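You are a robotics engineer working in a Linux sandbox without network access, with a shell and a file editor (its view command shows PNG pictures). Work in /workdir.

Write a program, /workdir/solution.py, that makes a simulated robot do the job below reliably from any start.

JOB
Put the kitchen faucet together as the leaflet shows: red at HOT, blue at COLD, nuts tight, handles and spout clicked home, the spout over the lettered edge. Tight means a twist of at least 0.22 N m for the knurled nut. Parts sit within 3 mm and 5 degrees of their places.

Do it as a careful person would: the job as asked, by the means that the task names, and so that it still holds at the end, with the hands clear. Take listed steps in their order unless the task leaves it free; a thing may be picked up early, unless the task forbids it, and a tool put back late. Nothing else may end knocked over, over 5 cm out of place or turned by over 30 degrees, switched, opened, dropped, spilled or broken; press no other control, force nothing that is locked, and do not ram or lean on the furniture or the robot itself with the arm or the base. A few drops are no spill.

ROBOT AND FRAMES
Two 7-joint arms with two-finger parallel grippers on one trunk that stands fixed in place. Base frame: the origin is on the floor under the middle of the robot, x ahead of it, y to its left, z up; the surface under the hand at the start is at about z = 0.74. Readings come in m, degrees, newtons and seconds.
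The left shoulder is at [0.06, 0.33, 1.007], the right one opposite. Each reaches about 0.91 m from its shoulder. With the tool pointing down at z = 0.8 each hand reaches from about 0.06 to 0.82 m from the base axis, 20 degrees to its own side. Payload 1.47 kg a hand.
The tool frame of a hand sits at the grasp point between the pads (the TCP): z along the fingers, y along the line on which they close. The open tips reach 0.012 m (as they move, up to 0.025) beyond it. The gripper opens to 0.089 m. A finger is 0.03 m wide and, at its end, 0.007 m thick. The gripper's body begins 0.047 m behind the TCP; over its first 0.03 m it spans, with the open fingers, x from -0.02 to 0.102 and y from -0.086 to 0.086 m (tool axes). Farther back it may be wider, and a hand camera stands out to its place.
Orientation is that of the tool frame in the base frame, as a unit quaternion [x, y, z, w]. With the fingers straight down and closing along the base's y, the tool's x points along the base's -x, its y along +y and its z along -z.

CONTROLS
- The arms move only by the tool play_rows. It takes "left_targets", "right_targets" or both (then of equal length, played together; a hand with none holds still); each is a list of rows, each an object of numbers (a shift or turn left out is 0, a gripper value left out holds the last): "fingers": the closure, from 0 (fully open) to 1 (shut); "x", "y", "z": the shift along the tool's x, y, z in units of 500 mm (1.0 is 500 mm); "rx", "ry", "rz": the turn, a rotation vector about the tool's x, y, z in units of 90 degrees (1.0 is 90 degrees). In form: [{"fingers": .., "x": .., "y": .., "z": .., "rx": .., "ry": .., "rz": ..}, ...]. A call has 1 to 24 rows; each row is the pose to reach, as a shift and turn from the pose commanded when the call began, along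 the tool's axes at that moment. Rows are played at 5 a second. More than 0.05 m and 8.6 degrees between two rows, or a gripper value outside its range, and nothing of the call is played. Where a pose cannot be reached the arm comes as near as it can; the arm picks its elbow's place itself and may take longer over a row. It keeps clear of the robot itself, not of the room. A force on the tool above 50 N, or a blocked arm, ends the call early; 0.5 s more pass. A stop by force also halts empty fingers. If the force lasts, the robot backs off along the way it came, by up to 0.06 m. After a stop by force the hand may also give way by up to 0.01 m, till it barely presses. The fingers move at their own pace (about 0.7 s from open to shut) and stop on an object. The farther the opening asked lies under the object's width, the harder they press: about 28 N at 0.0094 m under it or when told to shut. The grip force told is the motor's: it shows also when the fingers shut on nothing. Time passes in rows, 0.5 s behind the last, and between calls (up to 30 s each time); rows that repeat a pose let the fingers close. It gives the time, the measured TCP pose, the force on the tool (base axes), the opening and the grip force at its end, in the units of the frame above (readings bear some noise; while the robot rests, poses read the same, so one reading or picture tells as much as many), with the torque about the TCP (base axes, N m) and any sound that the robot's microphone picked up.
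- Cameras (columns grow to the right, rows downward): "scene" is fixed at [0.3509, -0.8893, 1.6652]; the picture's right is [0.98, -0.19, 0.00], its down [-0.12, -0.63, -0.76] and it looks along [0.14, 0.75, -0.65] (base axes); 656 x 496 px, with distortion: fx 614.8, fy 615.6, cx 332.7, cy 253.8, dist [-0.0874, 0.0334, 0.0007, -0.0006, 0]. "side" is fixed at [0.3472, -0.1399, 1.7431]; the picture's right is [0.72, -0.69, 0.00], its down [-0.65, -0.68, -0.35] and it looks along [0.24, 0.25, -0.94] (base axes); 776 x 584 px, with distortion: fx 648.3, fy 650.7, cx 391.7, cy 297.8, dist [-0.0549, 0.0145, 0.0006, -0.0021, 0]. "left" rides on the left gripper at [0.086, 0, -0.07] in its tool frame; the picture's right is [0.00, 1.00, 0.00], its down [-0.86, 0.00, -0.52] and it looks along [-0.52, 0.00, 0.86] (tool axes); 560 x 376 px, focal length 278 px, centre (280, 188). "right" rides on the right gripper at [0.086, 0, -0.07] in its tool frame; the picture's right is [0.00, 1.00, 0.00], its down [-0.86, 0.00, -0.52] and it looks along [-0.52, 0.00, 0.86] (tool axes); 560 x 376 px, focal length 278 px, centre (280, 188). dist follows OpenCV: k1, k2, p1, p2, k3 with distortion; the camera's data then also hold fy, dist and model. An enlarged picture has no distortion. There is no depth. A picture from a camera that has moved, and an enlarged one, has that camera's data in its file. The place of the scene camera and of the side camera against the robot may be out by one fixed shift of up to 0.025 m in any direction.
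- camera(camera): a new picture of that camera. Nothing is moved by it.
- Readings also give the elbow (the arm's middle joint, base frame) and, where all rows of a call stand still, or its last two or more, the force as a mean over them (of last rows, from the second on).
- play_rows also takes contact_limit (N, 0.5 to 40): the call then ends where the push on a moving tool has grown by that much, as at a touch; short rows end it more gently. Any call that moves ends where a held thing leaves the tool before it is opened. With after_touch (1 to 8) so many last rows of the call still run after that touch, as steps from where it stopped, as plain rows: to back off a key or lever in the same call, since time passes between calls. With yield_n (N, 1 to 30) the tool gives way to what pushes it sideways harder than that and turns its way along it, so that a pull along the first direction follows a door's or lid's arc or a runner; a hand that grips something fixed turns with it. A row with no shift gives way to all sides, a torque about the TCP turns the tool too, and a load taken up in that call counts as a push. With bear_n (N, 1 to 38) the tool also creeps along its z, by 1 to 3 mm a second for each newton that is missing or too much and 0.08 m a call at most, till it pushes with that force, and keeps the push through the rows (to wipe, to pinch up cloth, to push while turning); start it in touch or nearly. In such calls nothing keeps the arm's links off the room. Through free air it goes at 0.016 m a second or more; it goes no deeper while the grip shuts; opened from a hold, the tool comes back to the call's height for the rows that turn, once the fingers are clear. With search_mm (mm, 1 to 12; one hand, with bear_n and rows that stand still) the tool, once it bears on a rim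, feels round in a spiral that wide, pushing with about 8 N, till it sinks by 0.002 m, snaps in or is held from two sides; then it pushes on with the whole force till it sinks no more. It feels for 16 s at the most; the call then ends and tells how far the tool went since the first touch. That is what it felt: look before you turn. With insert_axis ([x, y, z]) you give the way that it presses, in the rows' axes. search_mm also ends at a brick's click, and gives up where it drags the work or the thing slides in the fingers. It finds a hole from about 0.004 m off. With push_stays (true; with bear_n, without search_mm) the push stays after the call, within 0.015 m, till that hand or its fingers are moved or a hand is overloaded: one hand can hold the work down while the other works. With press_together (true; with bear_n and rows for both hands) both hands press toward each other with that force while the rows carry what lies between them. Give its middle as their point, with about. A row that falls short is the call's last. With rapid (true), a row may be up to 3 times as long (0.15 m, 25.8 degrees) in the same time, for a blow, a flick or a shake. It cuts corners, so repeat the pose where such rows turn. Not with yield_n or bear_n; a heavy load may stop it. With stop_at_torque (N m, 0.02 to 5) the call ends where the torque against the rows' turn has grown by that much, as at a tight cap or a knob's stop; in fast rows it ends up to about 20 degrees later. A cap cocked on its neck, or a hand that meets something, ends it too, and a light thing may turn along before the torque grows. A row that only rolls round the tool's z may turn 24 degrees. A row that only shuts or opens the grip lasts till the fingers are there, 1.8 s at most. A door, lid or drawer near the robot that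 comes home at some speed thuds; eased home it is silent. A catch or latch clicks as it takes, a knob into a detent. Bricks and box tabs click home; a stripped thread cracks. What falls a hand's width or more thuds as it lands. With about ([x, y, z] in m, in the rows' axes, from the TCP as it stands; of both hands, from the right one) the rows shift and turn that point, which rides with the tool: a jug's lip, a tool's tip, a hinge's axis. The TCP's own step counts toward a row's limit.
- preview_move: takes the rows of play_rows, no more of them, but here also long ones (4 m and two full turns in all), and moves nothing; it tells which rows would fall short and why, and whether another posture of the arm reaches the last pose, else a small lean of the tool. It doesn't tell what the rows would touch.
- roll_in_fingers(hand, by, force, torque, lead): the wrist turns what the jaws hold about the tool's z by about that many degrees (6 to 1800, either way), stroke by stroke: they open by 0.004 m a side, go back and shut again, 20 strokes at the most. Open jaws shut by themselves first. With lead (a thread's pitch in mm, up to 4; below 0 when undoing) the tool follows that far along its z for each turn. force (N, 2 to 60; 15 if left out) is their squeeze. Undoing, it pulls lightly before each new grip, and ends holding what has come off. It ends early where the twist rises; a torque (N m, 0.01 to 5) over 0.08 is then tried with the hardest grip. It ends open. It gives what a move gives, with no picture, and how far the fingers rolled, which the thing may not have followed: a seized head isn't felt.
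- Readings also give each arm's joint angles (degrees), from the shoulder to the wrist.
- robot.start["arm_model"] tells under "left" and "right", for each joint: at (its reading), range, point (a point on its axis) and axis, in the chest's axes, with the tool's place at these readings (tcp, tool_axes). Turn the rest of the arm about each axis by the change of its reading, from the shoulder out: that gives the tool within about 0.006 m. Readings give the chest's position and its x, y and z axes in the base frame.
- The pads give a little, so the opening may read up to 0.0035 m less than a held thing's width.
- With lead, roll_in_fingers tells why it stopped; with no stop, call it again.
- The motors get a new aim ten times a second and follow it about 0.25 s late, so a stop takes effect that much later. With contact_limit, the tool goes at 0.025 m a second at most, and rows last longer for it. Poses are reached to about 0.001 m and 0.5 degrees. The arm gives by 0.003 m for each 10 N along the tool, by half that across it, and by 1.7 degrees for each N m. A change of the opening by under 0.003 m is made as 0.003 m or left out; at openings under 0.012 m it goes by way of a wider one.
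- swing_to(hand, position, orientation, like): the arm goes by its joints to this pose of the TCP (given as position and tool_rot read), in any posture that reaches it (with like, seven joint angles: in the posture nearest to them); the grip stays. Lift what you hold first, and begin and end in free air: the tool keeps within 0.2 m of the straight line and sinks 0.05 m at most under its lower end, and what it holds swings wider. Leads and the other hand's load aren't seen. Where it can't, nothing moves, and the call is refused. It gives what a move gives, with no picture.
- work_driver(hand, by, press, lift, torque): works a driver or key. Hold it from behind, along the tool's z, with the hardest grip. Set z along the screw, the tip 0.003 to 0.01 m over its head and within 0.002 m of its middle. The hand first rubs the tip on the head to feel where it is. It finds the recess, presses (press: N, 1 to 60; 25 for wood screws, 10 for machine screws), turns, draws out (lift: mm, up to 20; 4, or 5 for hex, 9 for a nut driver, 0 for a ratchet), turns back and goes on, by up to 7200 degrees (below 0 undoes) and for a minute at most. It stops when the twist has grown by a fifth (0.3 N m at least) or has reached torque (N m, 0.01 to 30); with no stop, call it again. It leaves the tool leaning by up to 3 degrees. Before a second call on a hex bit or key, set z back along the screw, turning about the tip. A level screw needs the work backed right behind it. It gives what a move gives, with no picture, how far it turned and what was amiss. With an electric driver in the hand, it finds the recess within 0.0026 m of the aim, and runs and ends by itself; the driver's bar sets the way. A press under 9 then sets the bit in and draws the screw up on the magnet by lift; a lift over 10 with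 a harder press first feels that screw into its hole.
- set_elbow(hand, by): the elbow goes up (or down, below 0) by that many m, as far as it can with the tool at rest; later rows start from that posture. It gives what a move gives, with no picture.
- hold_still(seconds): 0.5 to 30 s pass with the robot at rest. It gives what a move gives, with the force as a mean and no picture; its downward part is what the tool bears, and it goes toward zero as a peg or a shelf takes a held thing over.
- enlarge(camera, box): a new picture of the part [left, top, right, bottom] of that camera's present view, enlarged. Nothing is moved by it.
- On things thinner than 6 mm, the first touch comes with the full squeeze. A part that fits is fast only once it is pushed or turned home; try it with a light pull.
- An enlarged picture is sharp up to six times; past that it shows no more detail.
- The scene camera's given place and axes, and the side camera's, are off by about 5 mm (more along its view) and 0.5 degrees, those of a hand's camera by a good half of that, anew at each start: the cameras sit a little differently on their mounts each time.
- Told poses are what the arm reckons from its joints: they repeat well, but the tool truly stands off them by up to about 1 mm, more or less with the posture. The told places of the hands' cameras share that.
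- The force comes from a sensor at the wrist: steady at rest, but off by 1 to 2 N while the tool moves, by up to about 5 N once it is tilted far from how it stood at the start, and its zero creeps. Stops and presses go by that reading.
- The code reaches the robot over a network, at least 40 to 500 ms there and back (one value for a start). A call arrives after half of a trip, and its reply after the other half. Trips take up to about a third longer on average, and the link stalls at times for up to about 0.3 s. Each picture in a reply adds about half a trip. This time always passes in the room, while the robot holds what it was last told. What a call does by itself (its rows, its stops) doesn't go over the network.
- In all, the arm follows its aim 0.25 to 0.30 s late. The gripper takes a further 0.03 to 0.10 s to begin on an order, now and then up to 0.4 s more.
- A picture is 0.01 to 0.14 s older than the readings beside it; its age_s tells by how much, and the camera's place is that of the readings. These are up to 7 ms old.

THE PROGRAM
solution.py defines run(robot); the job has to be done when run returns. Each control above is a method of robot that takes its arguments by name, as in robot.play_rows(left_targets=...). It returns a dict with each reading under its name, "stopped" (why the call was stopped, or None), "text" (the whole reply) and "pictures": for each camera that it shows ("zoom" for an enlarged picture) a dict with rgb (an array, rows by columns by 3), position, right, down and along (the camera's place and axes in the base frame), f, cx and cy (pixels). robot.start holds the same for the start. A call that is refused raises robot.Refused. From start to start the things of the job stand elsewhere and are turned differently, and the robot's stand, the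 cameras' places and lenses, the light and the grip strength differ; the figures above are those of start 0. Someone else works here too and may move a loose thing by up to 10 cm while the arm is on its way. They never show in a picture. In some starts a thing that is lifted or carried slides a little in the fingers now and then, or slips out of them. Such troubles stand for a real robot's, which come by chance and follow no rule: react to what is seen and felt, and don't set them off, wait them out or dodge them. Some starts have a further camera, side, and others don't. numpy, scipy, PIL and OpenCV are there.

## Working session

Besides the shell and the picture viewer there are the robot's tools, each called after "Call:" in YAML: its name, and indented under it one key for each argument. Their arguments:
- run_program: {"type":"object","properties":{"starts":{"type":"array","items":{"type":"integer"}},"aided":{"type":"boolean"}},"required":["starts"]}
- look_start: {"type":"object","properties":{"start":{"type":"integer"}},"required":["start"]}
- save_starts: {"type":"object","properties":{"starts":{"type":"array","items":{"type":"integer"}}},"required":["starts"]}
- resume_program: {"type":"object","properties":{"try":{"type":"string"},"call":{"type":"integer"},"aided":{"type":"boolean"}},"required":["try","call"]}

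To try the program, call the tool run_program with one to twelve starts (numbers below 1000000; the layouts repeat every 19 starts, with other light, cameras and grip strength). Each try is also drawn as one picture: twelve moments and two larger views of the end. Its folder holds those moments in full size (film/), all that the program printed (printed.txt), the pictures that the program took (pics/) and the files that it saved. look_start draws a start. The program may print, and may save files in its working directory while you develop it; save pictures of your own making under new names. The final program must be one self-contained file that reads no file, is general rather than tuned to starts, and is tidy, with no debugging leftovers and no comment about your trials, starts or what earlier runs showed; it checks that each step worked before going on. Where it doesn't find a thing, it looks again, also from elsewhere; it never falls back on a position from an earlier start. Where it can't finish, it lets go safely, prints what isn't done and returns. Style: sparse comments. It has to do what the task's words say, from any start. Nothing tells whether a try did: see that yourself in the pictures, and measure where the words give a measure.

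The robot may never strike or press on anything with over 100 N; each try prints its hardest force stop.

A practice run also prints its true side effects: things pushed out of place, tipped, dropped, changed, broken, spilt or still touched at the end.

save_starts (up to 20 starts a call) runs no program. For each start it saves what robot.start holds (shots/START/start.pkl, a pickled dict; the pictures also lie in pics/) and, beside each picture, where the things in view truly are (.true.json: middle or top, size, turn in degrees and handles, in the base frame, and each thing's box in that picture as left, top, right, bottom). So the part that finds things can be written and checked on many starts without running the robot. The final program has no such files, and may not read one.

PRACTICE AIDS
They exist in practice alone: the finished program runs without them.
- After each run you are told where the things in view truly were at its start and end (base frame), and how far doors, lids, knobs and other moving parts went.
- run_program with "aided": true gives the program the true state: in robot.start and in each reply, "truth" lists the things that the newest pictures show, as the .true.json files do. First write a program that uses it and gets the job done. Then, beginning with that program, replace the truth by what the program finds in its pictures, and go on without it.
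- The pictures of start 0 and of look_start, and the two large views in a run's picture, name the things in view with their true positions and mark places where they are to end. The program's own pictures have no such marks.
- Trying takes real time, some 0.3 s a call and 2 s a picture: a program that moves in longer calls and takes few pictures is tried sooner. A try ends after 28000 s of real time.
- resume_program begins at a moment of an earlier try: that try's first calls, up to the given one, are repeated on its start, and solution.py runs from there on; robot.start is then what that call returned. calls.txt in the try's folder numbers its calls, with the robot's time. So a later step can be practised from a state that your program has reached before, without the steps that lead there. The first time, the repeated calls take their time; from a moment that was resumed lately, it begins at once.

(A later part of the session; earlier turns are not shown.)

```bash
cd /workdir; cat src/d_vision.py
```

```text
# ---------------------------------------------------------------- pictures

class View:
    """A picture with its camera; `free` is how many millimetres it sees before the robot is in the way."""

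    def __init__(self, picture, hand=None, mount=np.eye(4)):
        self.rgb, self.f, self.hand = picture["rgb"], float(picture["f"]), hand
        self.centre = np.array([picture["cx"], picture["cy"]]) - 0.5
        axes = np.stack([picture["right"], picture["down"], picture["along"]], axis=1)
        self.told = frame(picture["position"], Rotation.from_matrix(axes).as_matrix())
        self.free = np.pad(np.full(np.array(self.rgb.shape[:2]) - 6, 9000, np.uint16), 3)
        self.novel, self.levels = np.ones_like(self.free, np.uint8), {}
        self.set_mount(mount)

    @property
    def clear(self):
        return (self.free > 2000).astype(np.uint8)

    def set_mount(self, mount):
        self.pose = self.told @ mount
        self.eye = self.pose[:3, 3]

    def project(self, points):
        local = (points - self.eye) @ self.pose[:3, :3]
        depth = np.maximum(local[..., 2], 1e-3)
        return self.centre + self.f * local[..., :2] / depth[..., None], depth

    def rays(self, pixels):
        return np.c_[(pixels - self.centre) / self.f, np.ones(len(pixels))] @ self.pose[:3, :3].T

    def shows(self, points):
        pixels, depth = self.project(points)
        return depth < sample(self.free, pixels, cv2.INTER_NEAREST) * MM

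    def hide(self, balls):
        pixels, depth = self.project(balls[:, :3])
        for k in np.argsort(-depth):
            if depth[k] > balls[k, 3] and abs(pixels[k]).max() < 1e4:
                radius = (balls[k, 3] + 1.5 * MM) * self.f / depth[k]
                cv2.circle(self.free, pixels[k].astype(int).tolist(), int(radius), round(depth[k] / MM), -1)

    def discount(self, solids):
        """Keeps the edges of known solids from passing for those of anything else."""
        for shape, pose in solids:
            points = self.contour(place_edges(pose, shape.edges))
            (pixels, depth), seen = self.project(points), in_sight(self, points, solids)
            for k in np.flatnonzero(seen[1:] & seen[:-1] & (np.linalg.norm(np.diff(points, axis=0), axis=1) < 0.012)):
                cv2.line(self.novel, *pixels[k:k + 2].round().astype(int).tolist(), 0, int(2 * MM * self.f / depth[k]) + 1)
        return self

    def level(self, k):
        """The picture, halved k times."""
        if k not in self.levels:
            self.levels[k] = (cv2.pyrDown(self.level(k - 1) if k > 1 else self.rgb) if k
                              else cv2.GaussianBlur(self.rgb, (0, 0), 0.6))
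        return self.levels[k]

    def contour(self, edges):
        return edges[:, :3] + edges[:, 6:] * unit(np.cross(edges[:, 3:6], self.eye - edges[:, :3]))


def sample(image, pixels, how=cv2.INTER_LINEAR):
    grid = np.clip(pixels, -1e4, 1e4).astype(np.float32).reshape(-1, 2)
    count = len(grid)
    grid = np.vstack([grid, np.zeros((512 - count % 512, 2), np.float32)]).reshape(-1, 512, 2)
    values = cv2.remap(image, grid, None, how)
    return values.reshape(-1, *image.shape[2:])[:count].reshape(pixels.shape[:-1] + image.shape[2:])


def distance_to(solids, points, within=0.02):
    result = np.full(len(points), 1.0)
    for shape, pose in solids:
        result = np.minimum(result, shape.distance(carry(inverse(pose), points), within))
    return result


SIGHT_STEPS = np.r_[0.8, 1.6, 2.6, 4, 6, 8.5, 11.5, np.arange(15, 80, 5.0), np.arange(80, 200, 12.0)] * MM


def in_sight(view, points, solids):
    seen = view.shows(points)
    steps = points[seen, None] + SIGHT_STEPS[:, None] * unit(view.eye - points[seen])[:, None]
    depth = distance_to(solids, steps.reshape(-1, 3), 0).reshape(-1, len(SIGHT_STEPS))
    seen[seen] = depth.min(1) > -0.25 * MM
    return seen


def edge_candidates(view, edges, spread):
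    """For each sample: the picture's edges across it, as offsets in metres and weights."""
    points = view.contour(edges)
    pixels, depth = view.project(points)
    along = unit(view.project(points + 1e-4 * edges[:, 3:6])[0] - pixels)
    normals = np.stack([-along[:, 1], along[:, 0]], axis=1)
    normals[((pixels - view.project(edges[:, :3])[0]) * normals).sum(1) < 0] *= -1
    scale = view.f / depth
    k = int(np.clip(np.floor(np.log2(min(spread, 2.5 * MM) * np.median(scale) / 1.6)), 0, 3))
    per_metre = np.median(scale) / 2 ** k
    reach = int(np.ceil((3 * spread + 4 * MM) * per_metre)) + 2
    steps = np.arange(-reach, reach + 1.0)
    spots = pixels[:, None] / 2 ** k + steps[:, None] * normals[:, None]
    strips = [sample(view.level(k), spots + tap * along[:, None]).astype(np.float32) for tap in (-1.5, 0, 1.5)]
    profile = sum(strips) / 3
    across = (((profile[:, 2:] - profile[:, :-2]) / 2) ** 2).mean(2)
    askew = (((strips[2] - strips[0])[:, 1:-1] / 3) ** 2).mean(2)
    strength = np.sqrt(across)
    before, here, after = strength[:, :-2], strength[:, 1:-1], strength[:, 2:]
    peak = (here >= before) & (here > after)
    shift = np.where(peak, 0.5 * (before - after) / np.minimum(before - 2 * here + after, -1e-6), 0)
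    weights = peak * (np.maximum(across - 5 * askew, 0) / (across + FAINT ** 2))[:, 1:-1]
    weights *= sample(view.novel, spots[:, 2:-2] * 2 ** k, cv2.INTER_NEAREST)
    # Highlights run inside a shiny tube; its outline is the edge with none close outside it.
    outer = np.zeros_like(weights)
    for by in range(2, int(OUTER * MM * per_metre) + 1):
        outer[:, :-by] = np.maximum(outer[:, :-by], weights[:, by:])
    weights *= 1 - 0.9 * outer * (abs(edges[:, 6:]) > 3 * MM)
    return pixels, normals / scale[:, None], (steps[2:-2] + shift) * 2 ** k / scale[:, None], weights


FAINT, OUTER = 1.8, 5


def fit_edges(build, slack, views, solids, spreads):
    """Moves the edges build(x, view) onto those of the pictures; slack is the prior on x.

    Returns x and the support: how much more edge lies on the samples than beside them.
    """
    size = len(slack)
    x, support, firmness = np.zeros(size), 0.0, np.diag((MM / np.array(slack, float)) ** 2)
    sight = {}
    for spread in np.array(spreads) * MM:
        found = []
        for view in views:
            edges = build(x, view)
            if view not in sight or spread > MM:
                sight[view] = in_sight(view, view.contour(edges), solids(x, view)) & (
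                    np.linalg.norm(np.cross(edges[:, 3:6], unit(view.eye - edges[:, :3])), axis=1) > 0.25)
            seen = sight[view]
            if seen.sum() < 8:
                continue
            pixels, normals, offsets, weights = edge_candidates(view, edges[seen], spread)
            slopes = [((view.project(view.contour(build(x + step, view)[seen]))[0] - pixels) * normals).sum(1) / 0.1
                      for step in np.eye(size) * 0.1]
            beside = sum((weights * np.exp(-0.5 * ((offsets - by) / spread) ** 2)).max(1) / 2
                         for by in (-2.5 * MM, 2.5 * MM))
            order = np.argsort(-weights * np.exp(-0.1 * (offsets / spread) ** 2), axis=1)[:, :3]
            found.append((np.reshape(slopes, (size, len(pixels))).T, np.take_along_axis(offsets, order, 1),
                          np.take_along_axis(weights, order, 1), beside))
        if not found:
            return x, 0.0
        slopes, offsets, weights, beside = (np.concatenate(part) for part in zip(*found))
        step = np.zeros(size)
        for _ in range(8):
            share = weights * np.exp(-0.5 * ((offsets - (slopes @ step)[:, None]) / spread) ** 2)
            trust = share.sum(1) + 1e-9
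            target = (share * offsets).sum(1) / trust
            weighted = slopes.T * (trust / (trust + 0.3))
            step = np.linalg.solve(weighted @ slopes + firmness, weighted @ target - firmness @ x)
        x, support = x + step, float((share.max(1) - beside).sum() / (len(share) + 20))
    return x, support


# Slack along x, y, z in millimetres and about them in degrees.
LYING, LOOSE = (20, 20, 0, 0, 0, 20), (2, 2, 2, 3, 3, 9)
FINE = (2, 1.2, 0.7, 0.5)


def fit(shape, pose, views, slack, spreads=FINE, others=(), pivot=None):
    """Fits a shape's pose to the pictures; returns it with its support. The slack is along the pivot's axes."""
    free = np.flatnonzero(slack)
    pivot = frame(carry(pose, shape.middle)) if pivot is None else pivot
    rest = inverse(pivot) @ pose
    cache = {}

    def moved(x):
        change = np.zeros(6)
        change[free] = x
        return pivot @ frame(change[:3] * MM, turn(change[3:])) @ rest

    def build(x, _):
        if x.tobytes() not in cache:
            cache[x.tobytes()] = place_edges(moved(x), shape.edges)
        return cache[x.tobytes()]

    x, support = fit_edges(build, np.array(slack)[free], views,
                           lambda x, _: [(shape, moved(x)), *others], spreads)
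    return moved(x), support


def best_of(fits):
    return max(fits, key=lambda each: each[1])


def calibrate(views):
    """How the two hand cameras truly sit, and the points in space of features that views share."""
    sift = cv2.SIFT_create(400, contrastThreshold=0.02)
    features = []
    for view in views:
        grey, pixels, marks = cv2.cvtColor(view.rgb, cv2.COLOR_RGB2GRAY), [], []
        for left, top in product((0, 560), (0, 376)):
            tile = np.s_[top:top + 376, left:left + 560]
            points, found = sift.detectAndCompute(grey[tile], view.clear[tile])
            pixels += [np.add(point.pt, (left - 0.25, top - 0.25)) for point in points]
            marks += list(found) if points else []
        features.append((np.c_[(pixels - view.centre) / view.f, np.ones(len(pixels))], marks))
    pairs = []
    for i, j in combinations(range(len(views)), 2):
        (rays_a, marks_a), (rays_b, marks_b) = features[i], features[j]
        likeness = unit(marks_a) @ unit(marks_b).T
        second, best = np.partition(likeness, -2, axis=1)[:, -2:].T
        pairs += [(i, j, rays_a[k], rays_b[likeness[k].argmax()])
                  for k in np.flatnonzero(1 - best < 0.62 * (1 - second))]
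    if len(pairs) < 100:
        raise Trouble("too few features to calibrate the hand cameras")
    first, second, rays_a, rays_b = map(np.array, zip(*pairs))
    told = np.array([view.told for view in views])
    hands = [list(SIDES).index(view.hand) for view in views]

    def mounts(x):
        return np.array([frame(part[:3] * MM, turn(part[3:])) for part in x.reshape(2, 6)])

    def meet(x):
        poses = told @ mounts(x)[hands]
        a = np.einsum("nij,nj->ni", poses[first, :3, :3], rays_a)
        b = np.einsum("nij,nj->ni", poses[second, :3, :3], rays_b)
        base, normal = poses[second, :3, 3] - poses[first, :3, 3], np.cross(a, b)
        square = (normal ** 2).sum(1)
        s, t = ((np.cross(base, ray) * normal).sum(1) / square for ray in (b, a))
        miss = (base * normal).sum(1) / np.sqrt(square) / np.hypot(s, t) * 556
        return miss, poses[first, :3, 3] + a * s[:, None], np.minimum(s, t)

    x = np.zeros(12)
    miss, points, depth = meet(x)
    good = (abs(miss) < 25) & (depth > 0.1) & (depth < 0.7) & (points[:, 2] > TABLE - 0.05)
    for scale in (4, 1.2, 0.5):
        x = least_squares(lambda x: np.r_[meet(x)[0][good], x * np.tile([0.1, 0.1, 0.1, 1, 1, 1], 2)], x,
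                          loss="cauchy", f_scale=scale).x
    miss, points, _ = meet(x)
    return dict(zip(SIDES, mounts(x))), points[good & (abs(miss) < 1)]


def refit_mounts(mounts, body, views):
    """Refines the cameras' mounts with the faucet body, whose height is known, as the target."""
    def change(x, hand):
        part = x[6 * list(SIDES).index(hand):][:6]
        return frame(part[:3] * MM, turn(part[3:]))

    def placed(x, view):
        moved = body @ frame([x[12] * MM, x[13] * MM, 0], turn(EZ * x[14]))
        return view.pose @ inverse(view.pose @ change(x, view.hand)) @ moved

    x, _ = fit_edges(lambda x, view: place_edges(placed(x, view), BODY.edges),
                     [0.5, 0.5, 2, 0.05, 0.05, 0.05] * 2 + [9] * 3, views,
                     lambda x, view: [(BODY, placed(x, view))], (2, 1.2, 0.7, 0.5, 0.4))
    return {hand: mounts[hand] @ change(x, hand) for hand in SIDES}


def coloured_areas(view):
    """Warm and cool colour that is wider than any part, in the picture halved twice."""
    logs = np.log(view.level(2) + 10.0)
    cool = logs[..., 2] - logs[..., 0]
    cool -= np.median(np.r_[cool[abs(cool) < 0.3], 0])
    size = int(0.034 * view.f / 4 / max(view.eye[2] - TABLE - 0.03, 0.1)) | 1
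    disc = cv2.getStructuringElement(cv2.MORPH_ELLIPSE, (size, size))
    return [cv2.morphologyEx(cv2.medianBlur(np.uint8(sign * cool > 0.28), 5), cv2.MORPH_OPEN, disc)
            for sign in (-1, 1)]


def colour_shares(rgb):
    logs = np.log(rgb + 6.0)
    warm, cool = logs[..., 0] - logs[..., 1], logs[..., 2] - logs[..., 1]
    return np.clip(np.stack([np.minimum((warm - 0.5) / 0.25, (cool + 0.5) / 0.2), (cool - 0.25) / 0.2,
                             np.minimum((-cool - 0.42) / 0.15, (0.62 - warm) / 0.1),
                             (40 - rgb.max(-1)) / 15], axis=-1), 0, 1)


def tint(shape, pose, views):
    """How much of each colour the pictures show at a shape's red or blue paint."""
    points = carry(pose, shape.paint[shape.colours <= BLUE])
    seen = [sample(view.level(0), view.project(points)[0])[view.shows(points)] for view in views]
    return colour_shares(np.vstack(seen).astype(float)).sum(0) / (sum(map(len, seen)) + 1e-9)


def edge_map(view, k):
    """The direction of the edges as a doubled angle, and how busy the picture is."""
    gx, gy = (cv2.Scharr(view.level(k).astype(np.float32), -1, *d, scale=1 / 32) for d in ((1, 0), (0, 1)))
    xx, xy, yy = (gx * gx).mean(2), (gx * gy).mean(2), (gy * gy).mean(2)
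    return np.dstack([yy - xx, -2 * xy, xx + yy]) * (view.novel[::2 ** k, ::2 ** k] / (xx + yy + 3.0 ** 2))[..., None]


def explained_areas(view, k, known):
    """Where the picture shows wide colour that is not a known solid's, and where it shows those."""
    solid = np.zeros(view.level(k).shape[:2], np.uint8)
    for shape, pose in known:
        for piece in shape.pieces if shape is not SPOUT else ():
            pixels, depth = view.project(view.contour(place_edges(pose, piece.edges)))
            if (depth > 0.05).any():
                cv2.fillConvexPoly(solid, cv2.convexHull((pixels[depth > 0.05] / 2 ** k).astype(np.int32)), 1)
    wide = cv2.resize(cv2.dilate(sum(coloured_areas(view)), None, iterations=2), solid.shape[::-1])
    return (wide > 0) & (cv2.dilate(solid, None, iterations=16 >> k) == 0), cv2.dilate(solid, None) > 0


def picture_features(view, blur, known):
    """Edges and colours, blurred by that many metres on the table, and the level that they are at."""
    blur *= view.f / max(view.eye[2] - TABLE - 0.03, 0.2)
    k = int(np.clip(np.floor(np.log2(blur / 1.5)), 0, 3))
    edges = edge_map(view, k)
    maps = np.dstack([edges, colour_shares(view.level(k).astype(np.float32)), np.ones_like(edges[..., 0])])
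    maps *= view.clear[::2 ** k, ::2 ** k, None]
    if known:
        wide, solid = explained_areas(view, k, known)
        maps[wide] *= np.float32([0] * 7 + [0.3])
        maps[solid] *= np.float32([0.6] * 3 + [0.1] * 4 + [0.6])
    return [cv2.GaussianBlur(maps[..., i:i + 4], (0, 0), blur / 2 ** k) for i in (0, 4)], k


def odd_spots(views, places, known, count):
    """The places where the pictures show edges of all directions that nothing known explains."""
    odd, seen = np.zeros((2, len(places)))
    for view in views:
        edges, (wide, solid) = edge_map(view, 1), explained_areas(view, 1, known)
        maps = np.dstack([edges, np.ones_like(edges[..., 0])]) * (view.clear[::2, ::2] * ~wide * ~solid)[..., None]
        maps = cv2.GaussianBlur(maps, (0, 0), 0.004 * view.f / max(view.eye[2] - TABLE - 0.03, 0.2))
        cos, sin, busy, weight = sample(maps, view.project(places + 0.014 * EZ)[0] / 2).T
        odd += np.sqrt(np.maximum(busy - np.hypot(cos, sin), 0) * weight)
        seen += weight
    places = places[np.argsort(-odd / (seen + 0.15 * len(views)))]
    return distinct(places, 0.045, count)


def distinct(places, apart, count):
    """The first of the places that lie apart from each other."""
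    for _ in range(count):
        if len(places):
            yield places[0]
            places = places[np.linalg.norm(places - places[0], axis=1) > apart]


def best_shift(shape, pose, shifts, features):
    """The shifted pose whose visible edges match the views' features best, with its score."""
    edges, score, count = place_edges(pose, shape.edges[::1 + len(shape.edges) // 150]), np.zeros(len(shifts)), 20
    for view, (maps, k) in features.items():
        seen = edges[in_sight(view, view.contour(edges), [(shape, pose)])]
        points = view.contour(seen)
        x, y = unit(view.project(points + 1e-4 * seen[:, 3:6])[0] - view.project(points)[0]).T
        found = sample(maps[0], view.project(points + shifts[:, None])[0] / 2 ** k)
        score += found[..., 0] @ (x * x - y * y) + found[..., 1] @ (2 * x * y)
        count += len(seen)
    return shifted(pose, shifts[score.argmax()]), score.max() / count


PAIRS = np.array([(0, 0), (1, 1), (2, 2), (0, 1), (0, 2), (1, 2)]).T


class Evidence:
    """What the pictures say about edges and colours, gathered in a grid of cells."""

    def __init__(self, views, low, high, step, known=()):
        self.low, self.high, self.step = np.array(low, float), np.array(high, float), step
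        self.size = np.ceil((self.high - low) / step).astype(int) + 1
        cells = np.zeros((self.size.prod(), 13), np.float16)
        for view in views:
            maps, k = picture_features(view, 0.6 * step, known)
            right, down, along = view.pose[:3, :3].T.astype(np.float32)
            for chunk, places in self.chunks(cells):
                pixels = view.project(places)[0].astype(np.float32)
                seen = np.flatnonzero(((pixels > 0) & (pixels < view.free.shape[::-1])).all(1))
                found = np.hstack([sample(half, pixels[seen] / 2 ** k) for half in maps])
                slant = ((pixels[seen] - view.centre) / view.f).astype(np.float32)
                u, v = right - slant[:, :1] * along, down - slant[:, 1:] * along
                a, b = found[:, :1] * u + found[:, 1:2] * v, found[:, 1:2] * u - found[:, :1] * v
                chunk[seen, :12] += np.hstack([a[:, PAIRS[0]] * u[:, PAIRS[1]] + b[:, PAIRS[0]] * v[:, PAIRS[1]],
                                               found[:, 2:]])
                chunk[seen, 12] = np.maximum(chunk[seen, 12], found[:, 3 + BRASS])
        for chunk, places in self.chunks(cells):
            chunk[:, 12] = chunk[:, 7 + BRASS] - chunk[:, 12]
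            chunk[:, :12] /= chunk[:, 11:12] + 0.25 * len(views)
            chunk[distance_to(known, places, 0.002) < 0] = 0
        self.grain, self.busy, self.colours, self.brass = cells[:, :6], cells[:, 6], cells[:, 7:11], cells[:, 12]

    def place(self, cells):
        return self.low + self.step * np.stack(np.unravel_index(cells, self.size), axis=-1)

    def chunks(self, cells):
        for first in range(0, len(cells), 20000):
            yield cells[first:first + 20000], self.place(np.arange(first, min(first + 20000, len(cells))))

    def cell(self, points):
        index = np.rint((points - self.low) / self.step).astype(np.int32)
        inside = ((index >= 0) & (index < self.size)).all(-1)
        return (index[..., 0] * self.size[1] + index[..., 1]) * self.size[2] + index[..., 2], inside

    def scores(self, shape, rotations, places):
        """How well the shape fits at each rotation and place (one place each)."""
        result = [np.zeros(0)]
        for first in range(0, len(places), 1000):
            spins, at = rotations[first:first + 1000].transpose(0, 2, 1), places[first:first + 1000, None]
            cells, inside = self.cell(at + shape.sketch[:, :3] @ spins)
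            tangents = (shape.sketch[:, 3:6] @ spins).astype(np.float32)
            wanted = tangents[..., PAIRS[0]] * tangents[..., PAIRS[1]] * np.float32([1, 1, 1, 2, 2, 2])
            score = (np.einsum("nmc,nmc->nm", self.grain[cells * inside].astype(np.float32), wanted) * inside).mean(1)
            if len(shape.paint):
                cells, inside = self.cell(at + shape.paint @ spins)
                score += 0.25 * (self.colours[cells * inside, shape.colours] * inside).mean(1)
            result.append(score)
        return np.concatenate(result)

    def search(self, shape, rotations, places, slack, count):
        """The best distinct poses near the given ones."""
        scores = self.scores(shape, rotations, places)
        order = np.argsort(-scores)[:20000]
        scores, rotations, places = scores[order], rotations[order], places[order]
        middles, found = places + rotations @ shape.middle, []
        while len(found) < 3 * count and scores.max(initial=-1) > -1:
            best = scores.argmax()
            rotation, middle = rotations[best], middles[best]
            alike = rotations[:, :, 2] @ rotation[:, 2] > 0.8
            scores[alike & (np.linalg.norm(middles - middle, axis=1) < 0.015)] = -1
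            for share in (1, 0.7, 0.5, 0.3, 0.2):
                change = RANDOM.normal(size=(250, 6)) * slack * share * (np.arange(250) > 0)[:, None]
                spins = Rotation.from_rotvec(change[:, 3:], degrees=True).as_matrix() @ rotation
                tried = self.scores(shape, spins, middle + change[:, :3] * MM - spins @ shape.middle)
                rotation, middle = spins[tried.argmax()], middle + change[tried.argmax(), :3] * MM
            found.append((tried.max(), frame(middle - rotation @ shape.middle, rotation)))
        poses = []
        for _, pose in sorted(found, key=lambda entry: -entry[0]):
            if all(gap(pose, other)[0] > 0.008 or angle_between(pose[:3, 2], other[:3, 2]) > 10 for other in poses):
                poses.append(pose)
        return poses[:count]

    def brass_spots(self, count):
        """Where two or more pictures agree on brass that nothing known explains."""
        return distinct(self.place(np.argsort(-self.brass)[:5000]), 0.02, count)

    def strands(self, count):
        """The cells that most look like a piece of tube, with its direction."""
        cells = np.argsort(-(self.grain ** 2) @ np.float32([1, 1, 1, 2, 2, 2]))[:5 * count]
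        tensors = np.zeros((len(cells), 3, 3))
        tensors[:, PAIRS[1], PAIRS[0]] = self.grain[cells]
        strengths, directions = np.linalg.eigh(tensors)
        best = np.argsort(-strengths[:, 2])[:count]
        return self.place(cells[best]), directions[best, :, 2]


def each_with_each(rotations, places):
    return np.repeat(rotations, len(places), axis=0), np.tile(places, (len(rotations), 1))


def yaws(angles):
    return np.array([turn(EZ * angle) for angle in angles])


def floor_grid(low, high, step):
    xs, ys = np.meshgrid(np.arange(low[0], high[0], step), np.arange(low[1], high[1], step))
    return np.c_[xs.ravel(), ys.ravel(), np.full(xs.size, TABLE)]
```

```bash
cd /workdir; cat src/e_parts.py
```

```text
# ---------------------------------------------------------------- parts

ROUND = range(0, 360, 15)
LOW_GRIPS = [((0, 0, 42), (0, 0, 66), 18, ROUND, 0)]


class Part:
    """A loose part and where it is or, if it is lost, where it was last.

    Its seat is given in the body's frame. It comes straight down from `lift` above, turned by one
    of `turns`, and slides freely to `tight` above. A grip is the two ends of a line of contact,
    the width there, the turns of the jaws about that line and a cost. Leans are the ways in which
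    it can rest on the table.
    """

    def __init__(self, name, shape, seat, lift, tight, turns, grips, leans, colour=None):
        self.name, self.shape, self.turns, self.grips, self.colour = name, shape, turns, grips, colour
        self.seat, self.lift, self.tight = frame(np.array(seat) * MM), lift * MM, tight * MM
        self.leans = leans
        self.size = float(np.linalg.norm(shape.high - shape.low)) / 2
        self.pose, self.lost, self.fast, self.done = None, True, False, False
        self.failed, self.fittings, self.impasses = [], 0, 0

    @property
    def middle(self):
        return carry(self.pose, self.shape.middle)

    def nearest_turn(self, goal, pose):
        """The goal, turned about its axis as the part's symmetry allows, to lie nearest the pose."""
        if self.turns is ROUND:
            return frame(goal[:3, 3], aligning(pose[:3, 2], goal[:3, 2]) @ pose[:3, :3])
        return min((goal @ spun(EZ * angle) for angle in self.turns), key=lambda each: gap(each, pose)[1])


def by_the_ends(length):
    return (0, -3, length / 2), (0, 3, length / 2), length, (90, 270), 3


def make_parts():
    """The parts in the order in which they go on."""
    sides = (("hot", SPAN, RED), ("cold", -SPAN, BLUE))
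    standing, flipped, sideways = np.eye(3), turn(EX * 180), turn(EX * 90)
    plate_grips = [((0, y - 20, 8), (0, y + 20, 8), 54, (0, 180), abs(y) / 20) for y in (-20, 0, 20)]
    stem_grips = [((0, 0, 33), (0, 0, 55), 10, ROUND, 0), ((0, 0, 8), (0, 0, 27), 20, ROUND, 3), by_the_ends(56)]
    nut_grips = [((0, 0, 2), (0, 0, 18), 42, ROUND, 0), by_the_ends(19.7)]
    collar_grips = [((0, 0, 3), (0, 0, 22), 40.8, ROUND, 0), by_the_ends(23.5)]
    cross_grips = [((0, 0, 21), (0, 0, 29), 43.5, range(45, 360, 90), 0),
                   ((0, 0, 21), (0, 0, 29), 56, range(0, 360, 90), 2),
                   ((0, 0, 1), (0, 0, 11), 30, ROUND, 4), by_the_ends(34)]
    tube_grips = [((0, 0, z - 14), (0, 0, z + 14), 18, ROUND, abs(z - 110) / 50) for z in (58, 75, 92, 107, 122)]
    tube_grips += [(on_bend(a - 14), on_bend(a + 14), 19, ROUND, 0.6 + a / 120) for a in range(15, 170, 25)]
    handle_leans = [standing, flipped] + [turn(EX * angle) @ turn(EZ * 45) for angle in (74, 168)]
    return [
        Part("deck plate", PLATE, (0, 0, SLAB_TOP), 52, 0, (0, 180), plate_grips, [standing, turn(EY * 90)]),
        *(Part(f"{side} cartridge", cartridge_shape(colour), (0, y, 62), 38, 24, ROUND, stem_grips,
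               [standing, turn(EX * 81.6)], colour) for side, y, colour in sides),
        *(Part(f"{side} nut", NUT, (0, y, 77), 49, 6, ROUND, nut_grips, [standing, sideways, flipped])
          for side, y, _ in sides),
        *(Part(f"{side} handle", handle_shape(colour), (0, y, 100), 27, 1, range(0, 360, 90), cross_grips,
               handle_leans, colour) for side, y, colour in sides),
        Part("collar", COLLAR, (0, 0, 66), 34, 0, ROUND, collar_grips, [standing, sideways]),
        Part("spout", SPOUT, (0, 0, 62), 38, 1, (0,), tube_grips, [turn(EX * 94), turn(EX * -94)])]


# ---------------------------------------------------------------- finding

SURE = 0.11


def upright(pose, height):
    return frame([*pose[:2, 3], height], aligning(pose[:3, 2], EZ) @ pose[:3, :3])


def resting(shape, rotation, place):
    """The pose with that rotation whose lowest point lies at the height of the place."""
    middle = rotation @ shape.middle
    return frame(place - [middle[0], middle[1], (shape.skin @ rotation[2]).min()], rotation)


def find_body(views, low, high):
    evidence = Evidence(views, low, high, 0.008)
    proposals = each_with_each(yaws(range(0, 360, 6)), floor_grid(low, high, 0.012))
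    return evidence.search(BODY, *proposals, (6, 6, 0, 0, 0, 3), 1)[0]


def find_fixtures(shapes, views, low, high, known):
    """The poses of those of the shapes that are seen to stand on the table."""
    evidence, floor = Evidence(views, low, (*high[:2], TABLE + 0.03), 0.003), floor_grid(low, high, 0.004)
    proposals = each_with_each(yaws(range(0, 180, 10)), floor[distance_to(known, floor + 0.03 * EZ) > 0.015])
    found = {}
    for shape in shapes:
        for pose in evidence.search(shape, *proposals, (2, 2, 0, 0, 0, 4), 30):
            pose, support = fit(shape, pose, views, LYING, (4, 3, *FINE), known)
            if support > 2.5 * SURE:
                found[shape] = pose
                break
    return found


def find_leaflet(points, solids):
    """The leaning plane on which most of the unexplained features lie, as a solid."""
    points = points[(points[:, 2] > TABLE + 0.01) & (distance_to(solids, points) > 0.01)]
    best = points[:0]
    for _ in range(300 if len(points) > 40 else 0):
        a, b, c = RANDOM.choice(points, 3, replace=False)
        normal = unit(np.cross(b - a, c - a))
        close = points[abs((points - a) @ normal) < 2 * MM]
        if 0 < abs(normal[2]) < 0.9 and len(close) > len(best):
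            best = close
    if len(best) < 40:
        return []
    centre = best.mean(0)
    normal = np.linalg.svd(best - centre, full_matrices=False)[2][2]
    normal *= np.sign(normal[2])
    across = unit(np.cross(EZ, normal))
    up = np.cross(normal, across)
    pose = frame(centre - up * (centre[2] - TABLE) / up[2], np.stack([across, up, normal], axis=1))
    left, right = np.percentile((best - centre) @ across, [0.5, 99.5]) / MM
    return [(Shape([Block((left - 35, 0, -150), (right + 35, 330, 4))]), pose)]


def find_cloth(views, low, high):
    """Wide things of a colour that is not wood's, as balls on the table."""
    cells = floor_grid(low, high, 0.015) + 0.02 * EZ
    seen, coloured = np.zeros((2, len(cells)))
    for view in views:
        mask = coloured_areas(view)[1]
        seen += view.shows(cells)
        coloured += view.shows(cells) * sample(mask, view.project(cells)[0] / 4, cv2.INTER_NEAREST)
    cells = cells[(seen > 1) & (coloured > 0.75 * seen)]
    return Balls(np.c_[cells, np.full(len(cells), 0.018)])


def propose_spout(evidence):
    """Poses that start from the brass plug, then poses that start from the bend."""
    rotations = Rotation.random(30000, 0).as_matrix()
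    for spot in evidence.brass_spots(4):
        yield from evidence.search(SPOUT, rotations, spot - rotations @ (0.014 * EZ), (4,) * 6, 3)
    places, directions = evidence.strands(15000)
    places, directions = np.vstack([places, places]), np.vstack([directions, -directions])
    across = unit(np.cross(directions, EZ + 0.01 * EX))
    bases = np.stack([directions, across, np.cross(directions, across)], axis=2)
    rotations = np.concatenate([bases @ turn(EX * angle) for angle in ROUND])
    places = np.tile(places, (len(ROUND), 1)) - rotations @ on_bend(90) * MM
    lowest = (places[:, 2:] + rotations[:, 2] @ np.vstack([0.01 * EZ, SPINE[::4]]).T).min(1) - TABLE
    likely = (lowest > -0.015) & (lowest < 0.08)
    yield from evidence.search(SPOUT, rotations[likely], places[likely], (5, 5, 5, 6, 6, 6), 10)


def ground(solids, places):
    """The places, raised to the top of what stands there, unless that is tall."""
    heights = np.zeros(len(places))
    for height in np.arange(1, 72, 2) * MM:
        heights[distance_to(solids, places + height * EZ, 0) < 0] = height + MM
    return (places + heights[:, None] * EZ)[heights < 0.07]


def lying_ways(part, lean):
    """The part resting at the origin with that lean, turned in all ways that look different."""
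    if part.shape is PLATE:
        angles = range(0, 180, 4) if abs(lean[2, 2]) > 0.999 else range(0, 360, 4)
    elif abs(lean[2, 2]) > 0.999:
        angles = (0,) if part.turns is ROUND else range(0, 90, 15)
    else:
        angles = range(0, 360, 12)
    return np.array([spun(EZ * angle) for angle in angles]) @ resting(part.shape, lean, np.zeros(3))


def propose(part, evidence, floor, lean, count):
    """Poses worth a closer fit in which the part rests on one of the places of the floor."""
    ways, long = lying_ways(part, lean), part.shape is PLATE
    middles = floor + carry(ways[0], part.shape.middle)
    floor = floor[evidence.busy[evidence.cell(middles)[0]] > (0.01 if long else 0.03)]
    rotations, places = each_with_each(ways[:, :3, :3], floor)
    places += np.repeat(ways[:, :3, 3], len(floor), axis=0)
    return evidence.search(part.shape, rotations, places, (2, 4 if long else 2, 0, 0, 0, 2 if long else 10), count)


def propose_propped(part, evidence, floor, solids, count=200000):
    """Poses worth a closer fit in which the part leans on something, or is caught below where it was."""
    floor = floor[distance_to(solids, floor + 0.01 * EZ, part.size) < part.size]
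    angles = np.c_[RANDOM.normal(size=(count, 2)) * 20, RANDOM.uniform(0, 360, count)]
    guesses = [(RANDOM.choice(floor, count) + RANDOM.uniform(0.01, 0.06, (count, 1)) * EZ,
                Rotation.from_euler("xyz", angles, degrees=True).as_matrix() @ RANDOM.choice(part.leans, count))]
    if part.pose is not None:
        drops = RANDOM.uniform(-0.005, max(part.middle[2] - TABLE - 0.03, 0.01), (count, 1))
        tilts = RANDOM.normal(size=(count, 3)) * RANDOM.uniform(0, 1.4 / part.size, (count, 1))
        guesses.append((part.middle + RANDOM.normal(size=(count, 3)) * (0.011, 0.011, 0) - drops * EZ,
                        Rotation.from_rotvec(tilts, degrees=True).as_matrix() @ part.pose[:3, :3]))
    return [pose for middles, rotations in guesses for pose in evidence.search(
        part.shape, rotations, middles - rotations @ part.shape.middle, (2, 2, 2, *[0.2 / part.size] * 3), 10)]


def propose_at(part, spot, features, lean):
    """Poses worth a closer fit near a spot; this goes by outlines, which highlights do not upset."""
    shifts = floor_grid((-0.028,) * 2, (0.029,) * 2, 0.002) - TABLE * EZ
    nearest = sorted(features, key=lambda view: np.linalg.norm(view.eye - spot) - view.shows(spot[None])[0])[:5]
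    tried = [best_shift(part.shape, shifted(way, spot), shifts, {view: features[view] for view in nearest})
             for way in lying_ways(part, lean)]
    return [pose for pose, _ in sorted(tried, key=lambda each: -each[1])[:3]]


def fit_spout(pose, views, others):
    """A free fit from several starts, as a tube's edges repeat."""
    best = fit(SPOUT, pose, views, (20,) * 6, (5, 4, 3, *FINE), others)
    if best[1] > 0.07:
        for step in (*np.eye(3), *-np.eye(3)):
            best = best_of([best, fit(SPOUT, best[0] @ frame(step * 8 * MM), views, (20,) * 6, (4, 3, *FINE), others)])
    return best


def is_vacant(part, pose, solids):
    """Whether the pose is not that of another part, nor sunk in anything, a plug's hole apart."""
    middle, skin = carry(pose, part.shape.middle), carry(pose, part.shape.skin)
    taken = any(np.linalg.norm(middle - carry(at, shape.middle)) < 0.012 for shape, at in solids
                if shape not in (SPOUT, PLATE) and at[2, 3] < TABLE + 0.03)
    if part.turns is ROUND and part.colour is not None or part.shape is SPOUT:
        skin = skin[part.shape.skin[:, 2] > 0.026]
    return not taken and (distance_to(solids, skin) < -1.5 * MM).mean() < 0.1


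def is_borne(shape, pose, solids):
    """Whether a thing in that pose touches the table or the solids on all sides of its middle."""
    skin, around = carry(pose, shape.skin), np.vstack([carry(at, other.skin) for other, at in solids])
    contacts = np.vstack([skin[np.minimum(distance_to(solids, skin), skin[:, 2] - TABLE) < 3 * MM],
                          around[distance_to([(shape, pose)], around) < 3 * MM]])
    spread = (contacts - carry(pose, shape.middle)) @ yaws(range(0, 360, 30))[:, :, 0].T
    return skin[:, 2].min() > TABLE - 2 * MM and spread.max(0, initial=-1).min() > -0.007


def find_spout(spout, views, low, high, solids):
    best, least = None, SURE + 0.04
    for pose in propose_spout(Evidence(views, low, (*high[:2], TABLE + 0.27), 0.007, solids)):
        pose, support = fit_spout(pose, views, solids)
        if support > least and is_vacant(spout, pose, solids):
            best, least = pose, support
        if least > SURE + 0.1:
            break
    return best


def find_parts(parts, views, low, high, solids):
    """Gives each part the pose that the pictures support best, if any; all but the spout stand upright."""
    evidence, solids, found = Evidence(views, low, (*high[:2], TABLE + 0.06), 0.003, solids), list(solids), []
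    for part in parts[:-1]:
        floor = floor_grid(low, high, 0.006 if part.shape is PLATE else 0.003)
        for pose in propose(part, evidence, floor, part.leans[0], 5):
            pose, support = fit(part.shape, pose, views, LYING, others=solids)
            if support > SURE and has_colour(part, pose, views):
                found.append((support, part, pose))
    for _, part, pose in sorted(found, key=lambda entry: -entry[0]):
        if part.lost and is_vacant(part, pose, solids):
            part.pose, part.lost = pose, False
            solids.append((part.shape, pose))
    parts[-1].pose = find_spout(parts[-1], views, low, high, solids)
    parts[-1].lost = parts[-1].pose is None


def find_fallen(part, views, low, high, solids):
    """The poses that a fall may have left and that the pictures support, the best first."""
    if part.shape is SPOUT:
        return [pose for pose in [find_spout(part, views, low, high, solids)] if pose is not None]
    evidence, long = Evidence(views, low, (*high[:2], TABLE + 0.15), 0.003, solids), part.shape is PLATE
    floor = ground(solids, floor_grid(low, high, 0.006 if long else 0.003))
    table, raised = floor[floor[:, 2] == TABLE], floor[floor[:, 2] > TABLE]
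    lying = [pose for lean in part.leans for places in (table, raised)
             for pose in propose(part, evidence, places, lean, 6)]
    propped = propose_propped(part, evidence, floor, solids)
    features = {view: picture_features(view, MM, ()) for view in views}
    for spot in () if long else odd_spots(views, table, solids, 4):
        lying += [pose for lean in part.leans for pose in propose_at(part, spot, features, lean)]
        if distance_to(solids, spot[None] + 0.02 * EZ, 0.04)[0] < 0.04:
            propped += [pose for angle in (25, 50, 120, 150)
                        for pose in propose_at(part, spot, features, turn(EX * angle) @ part.leans[0])]
    fits = [fit(part.shape, pose, views, LYING, others=solids) for pose in lying]
    for pose in propped:
        pose, support = fit_placed(part, [pose], views, solids, 0)
        if is_borne(part.shape, pose, solids):
            fits.append((pose, support - 0.04))
    ranked = []
    for pose, support in fits:
        if support > SURE / 2 and is_vacant(part, pose, solids) and has_colour(part, pose, views):
            skin = carry(pose, part.shape.skin)
            shown = np.mean(sorted(in_sight(view, skin, solids).mean() for view in views)[-3:])
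            ranked.append((support * min(1.0, 1.5 * shown), pose))
    poses = []
    for _, pose in sorted(ranked, key=lambda entry: -entry[0]):
        if all(gap(pose, other)[0] > 0.008 or angle_between(pose[:3, 2], other[:3, 2]) > 10 for other in poses):
            poses.append(pose)
    return poses


def fit_swivel(pose, views, others):
    """Fits how the spout is turned about its shank; a great change needs more support."""
    fits = [fit(CROOK, pose @ spun(EZ * yaw), views, (0.1, 0.1, 0.2, 0.05, 0.05, 20), (3, *FINE), others, pose)
            for yaw in range(-18, 19, 6)]
    return max(fits, key=lambda each: each[1] - 0.004 * gap(each[0], pose)[1])[0]


def fit_plugged(pose, views, others):
    """Fits the spout where its plug is held: first its turn, then the little that it may lean."""
    pose = fit_swivel(pose, views, others)
    return fit(SPOUT, pose, views, (0.15, 0.15, 0.3, 0.2, 0.2, 9), FINE[1:], others, pose)


def fit_held(part, hand, views, others):
    """Fits a part that the jaws hold: it can hardly shift toward either of them."""
    def refit(pose, *spreads):
        return fit(part.shape, pose, views, (0.8, 0.4, 0.8, 2, 3, 2), spreads, others, hand)

    plain = fit(part.shape, part.pose, views, (9, 9, 9, 0, 0, 0), (3, *FINE), others)
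    free = best_of([refit(plain[0], *FINE[1:]), refit(part.pose, 4, 3, *FINE)])
    if part.shape is SPOUT or max(free[1], plain[1]) < SURE + 0.06:
        free = best_of([free] + [refit(hand @ spun(angle * axis) @ inverse(hand) @ part.pose, 3, *FINE)
                                 for axis in np.eye(3) for angle in (-7, 7)])
    if part.shape is SPOUT:
        return refit(fit_swivel(free[0], views, others), *FINE[1:])
    return free if free[1] > plain[1] + 0.025 else plain


def fit_placed(part, poses, views, others, margin=0.07):
    """Fits a part from the poses; their tilt is kept unless another one is better by the margin."""
    kept = best_of(fit(part.shape, pose, views, (2, 2, 2, 0, 0, 9), spreads, others)
                   for pose in poses for spreads in (FINE[1:], (3, *FINE)))
    tilted = best_of(fit(part.shape, pose, views, LOOSE, spreads, others)
                     for pose, spreads in ((kept[0], FINE[1:]), (poses[0], (4, 3, *FINE))))
    return tilted if tilted[1] > kept[1] + margin else kept


def on_table(part, pose):
    """A pose that is all but upright on the table, made exact."""
    if pose[2, 2] > 0.998 and abs(pose[2, 3] - TABLE) < 0.003 and part.shape is not SPOUT:
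        return upright(pose, TABLE)
    return pose


def has_colour(part, pose, views):
    if part.colour is None or pose[2, 2] < 0.5 and part.turns is not ROUND:
        return True
    shares = tint(part.shape, pose, views)
    return shares[part.colour] > max(0.15, 2 * shares[1 - part.colour])
```

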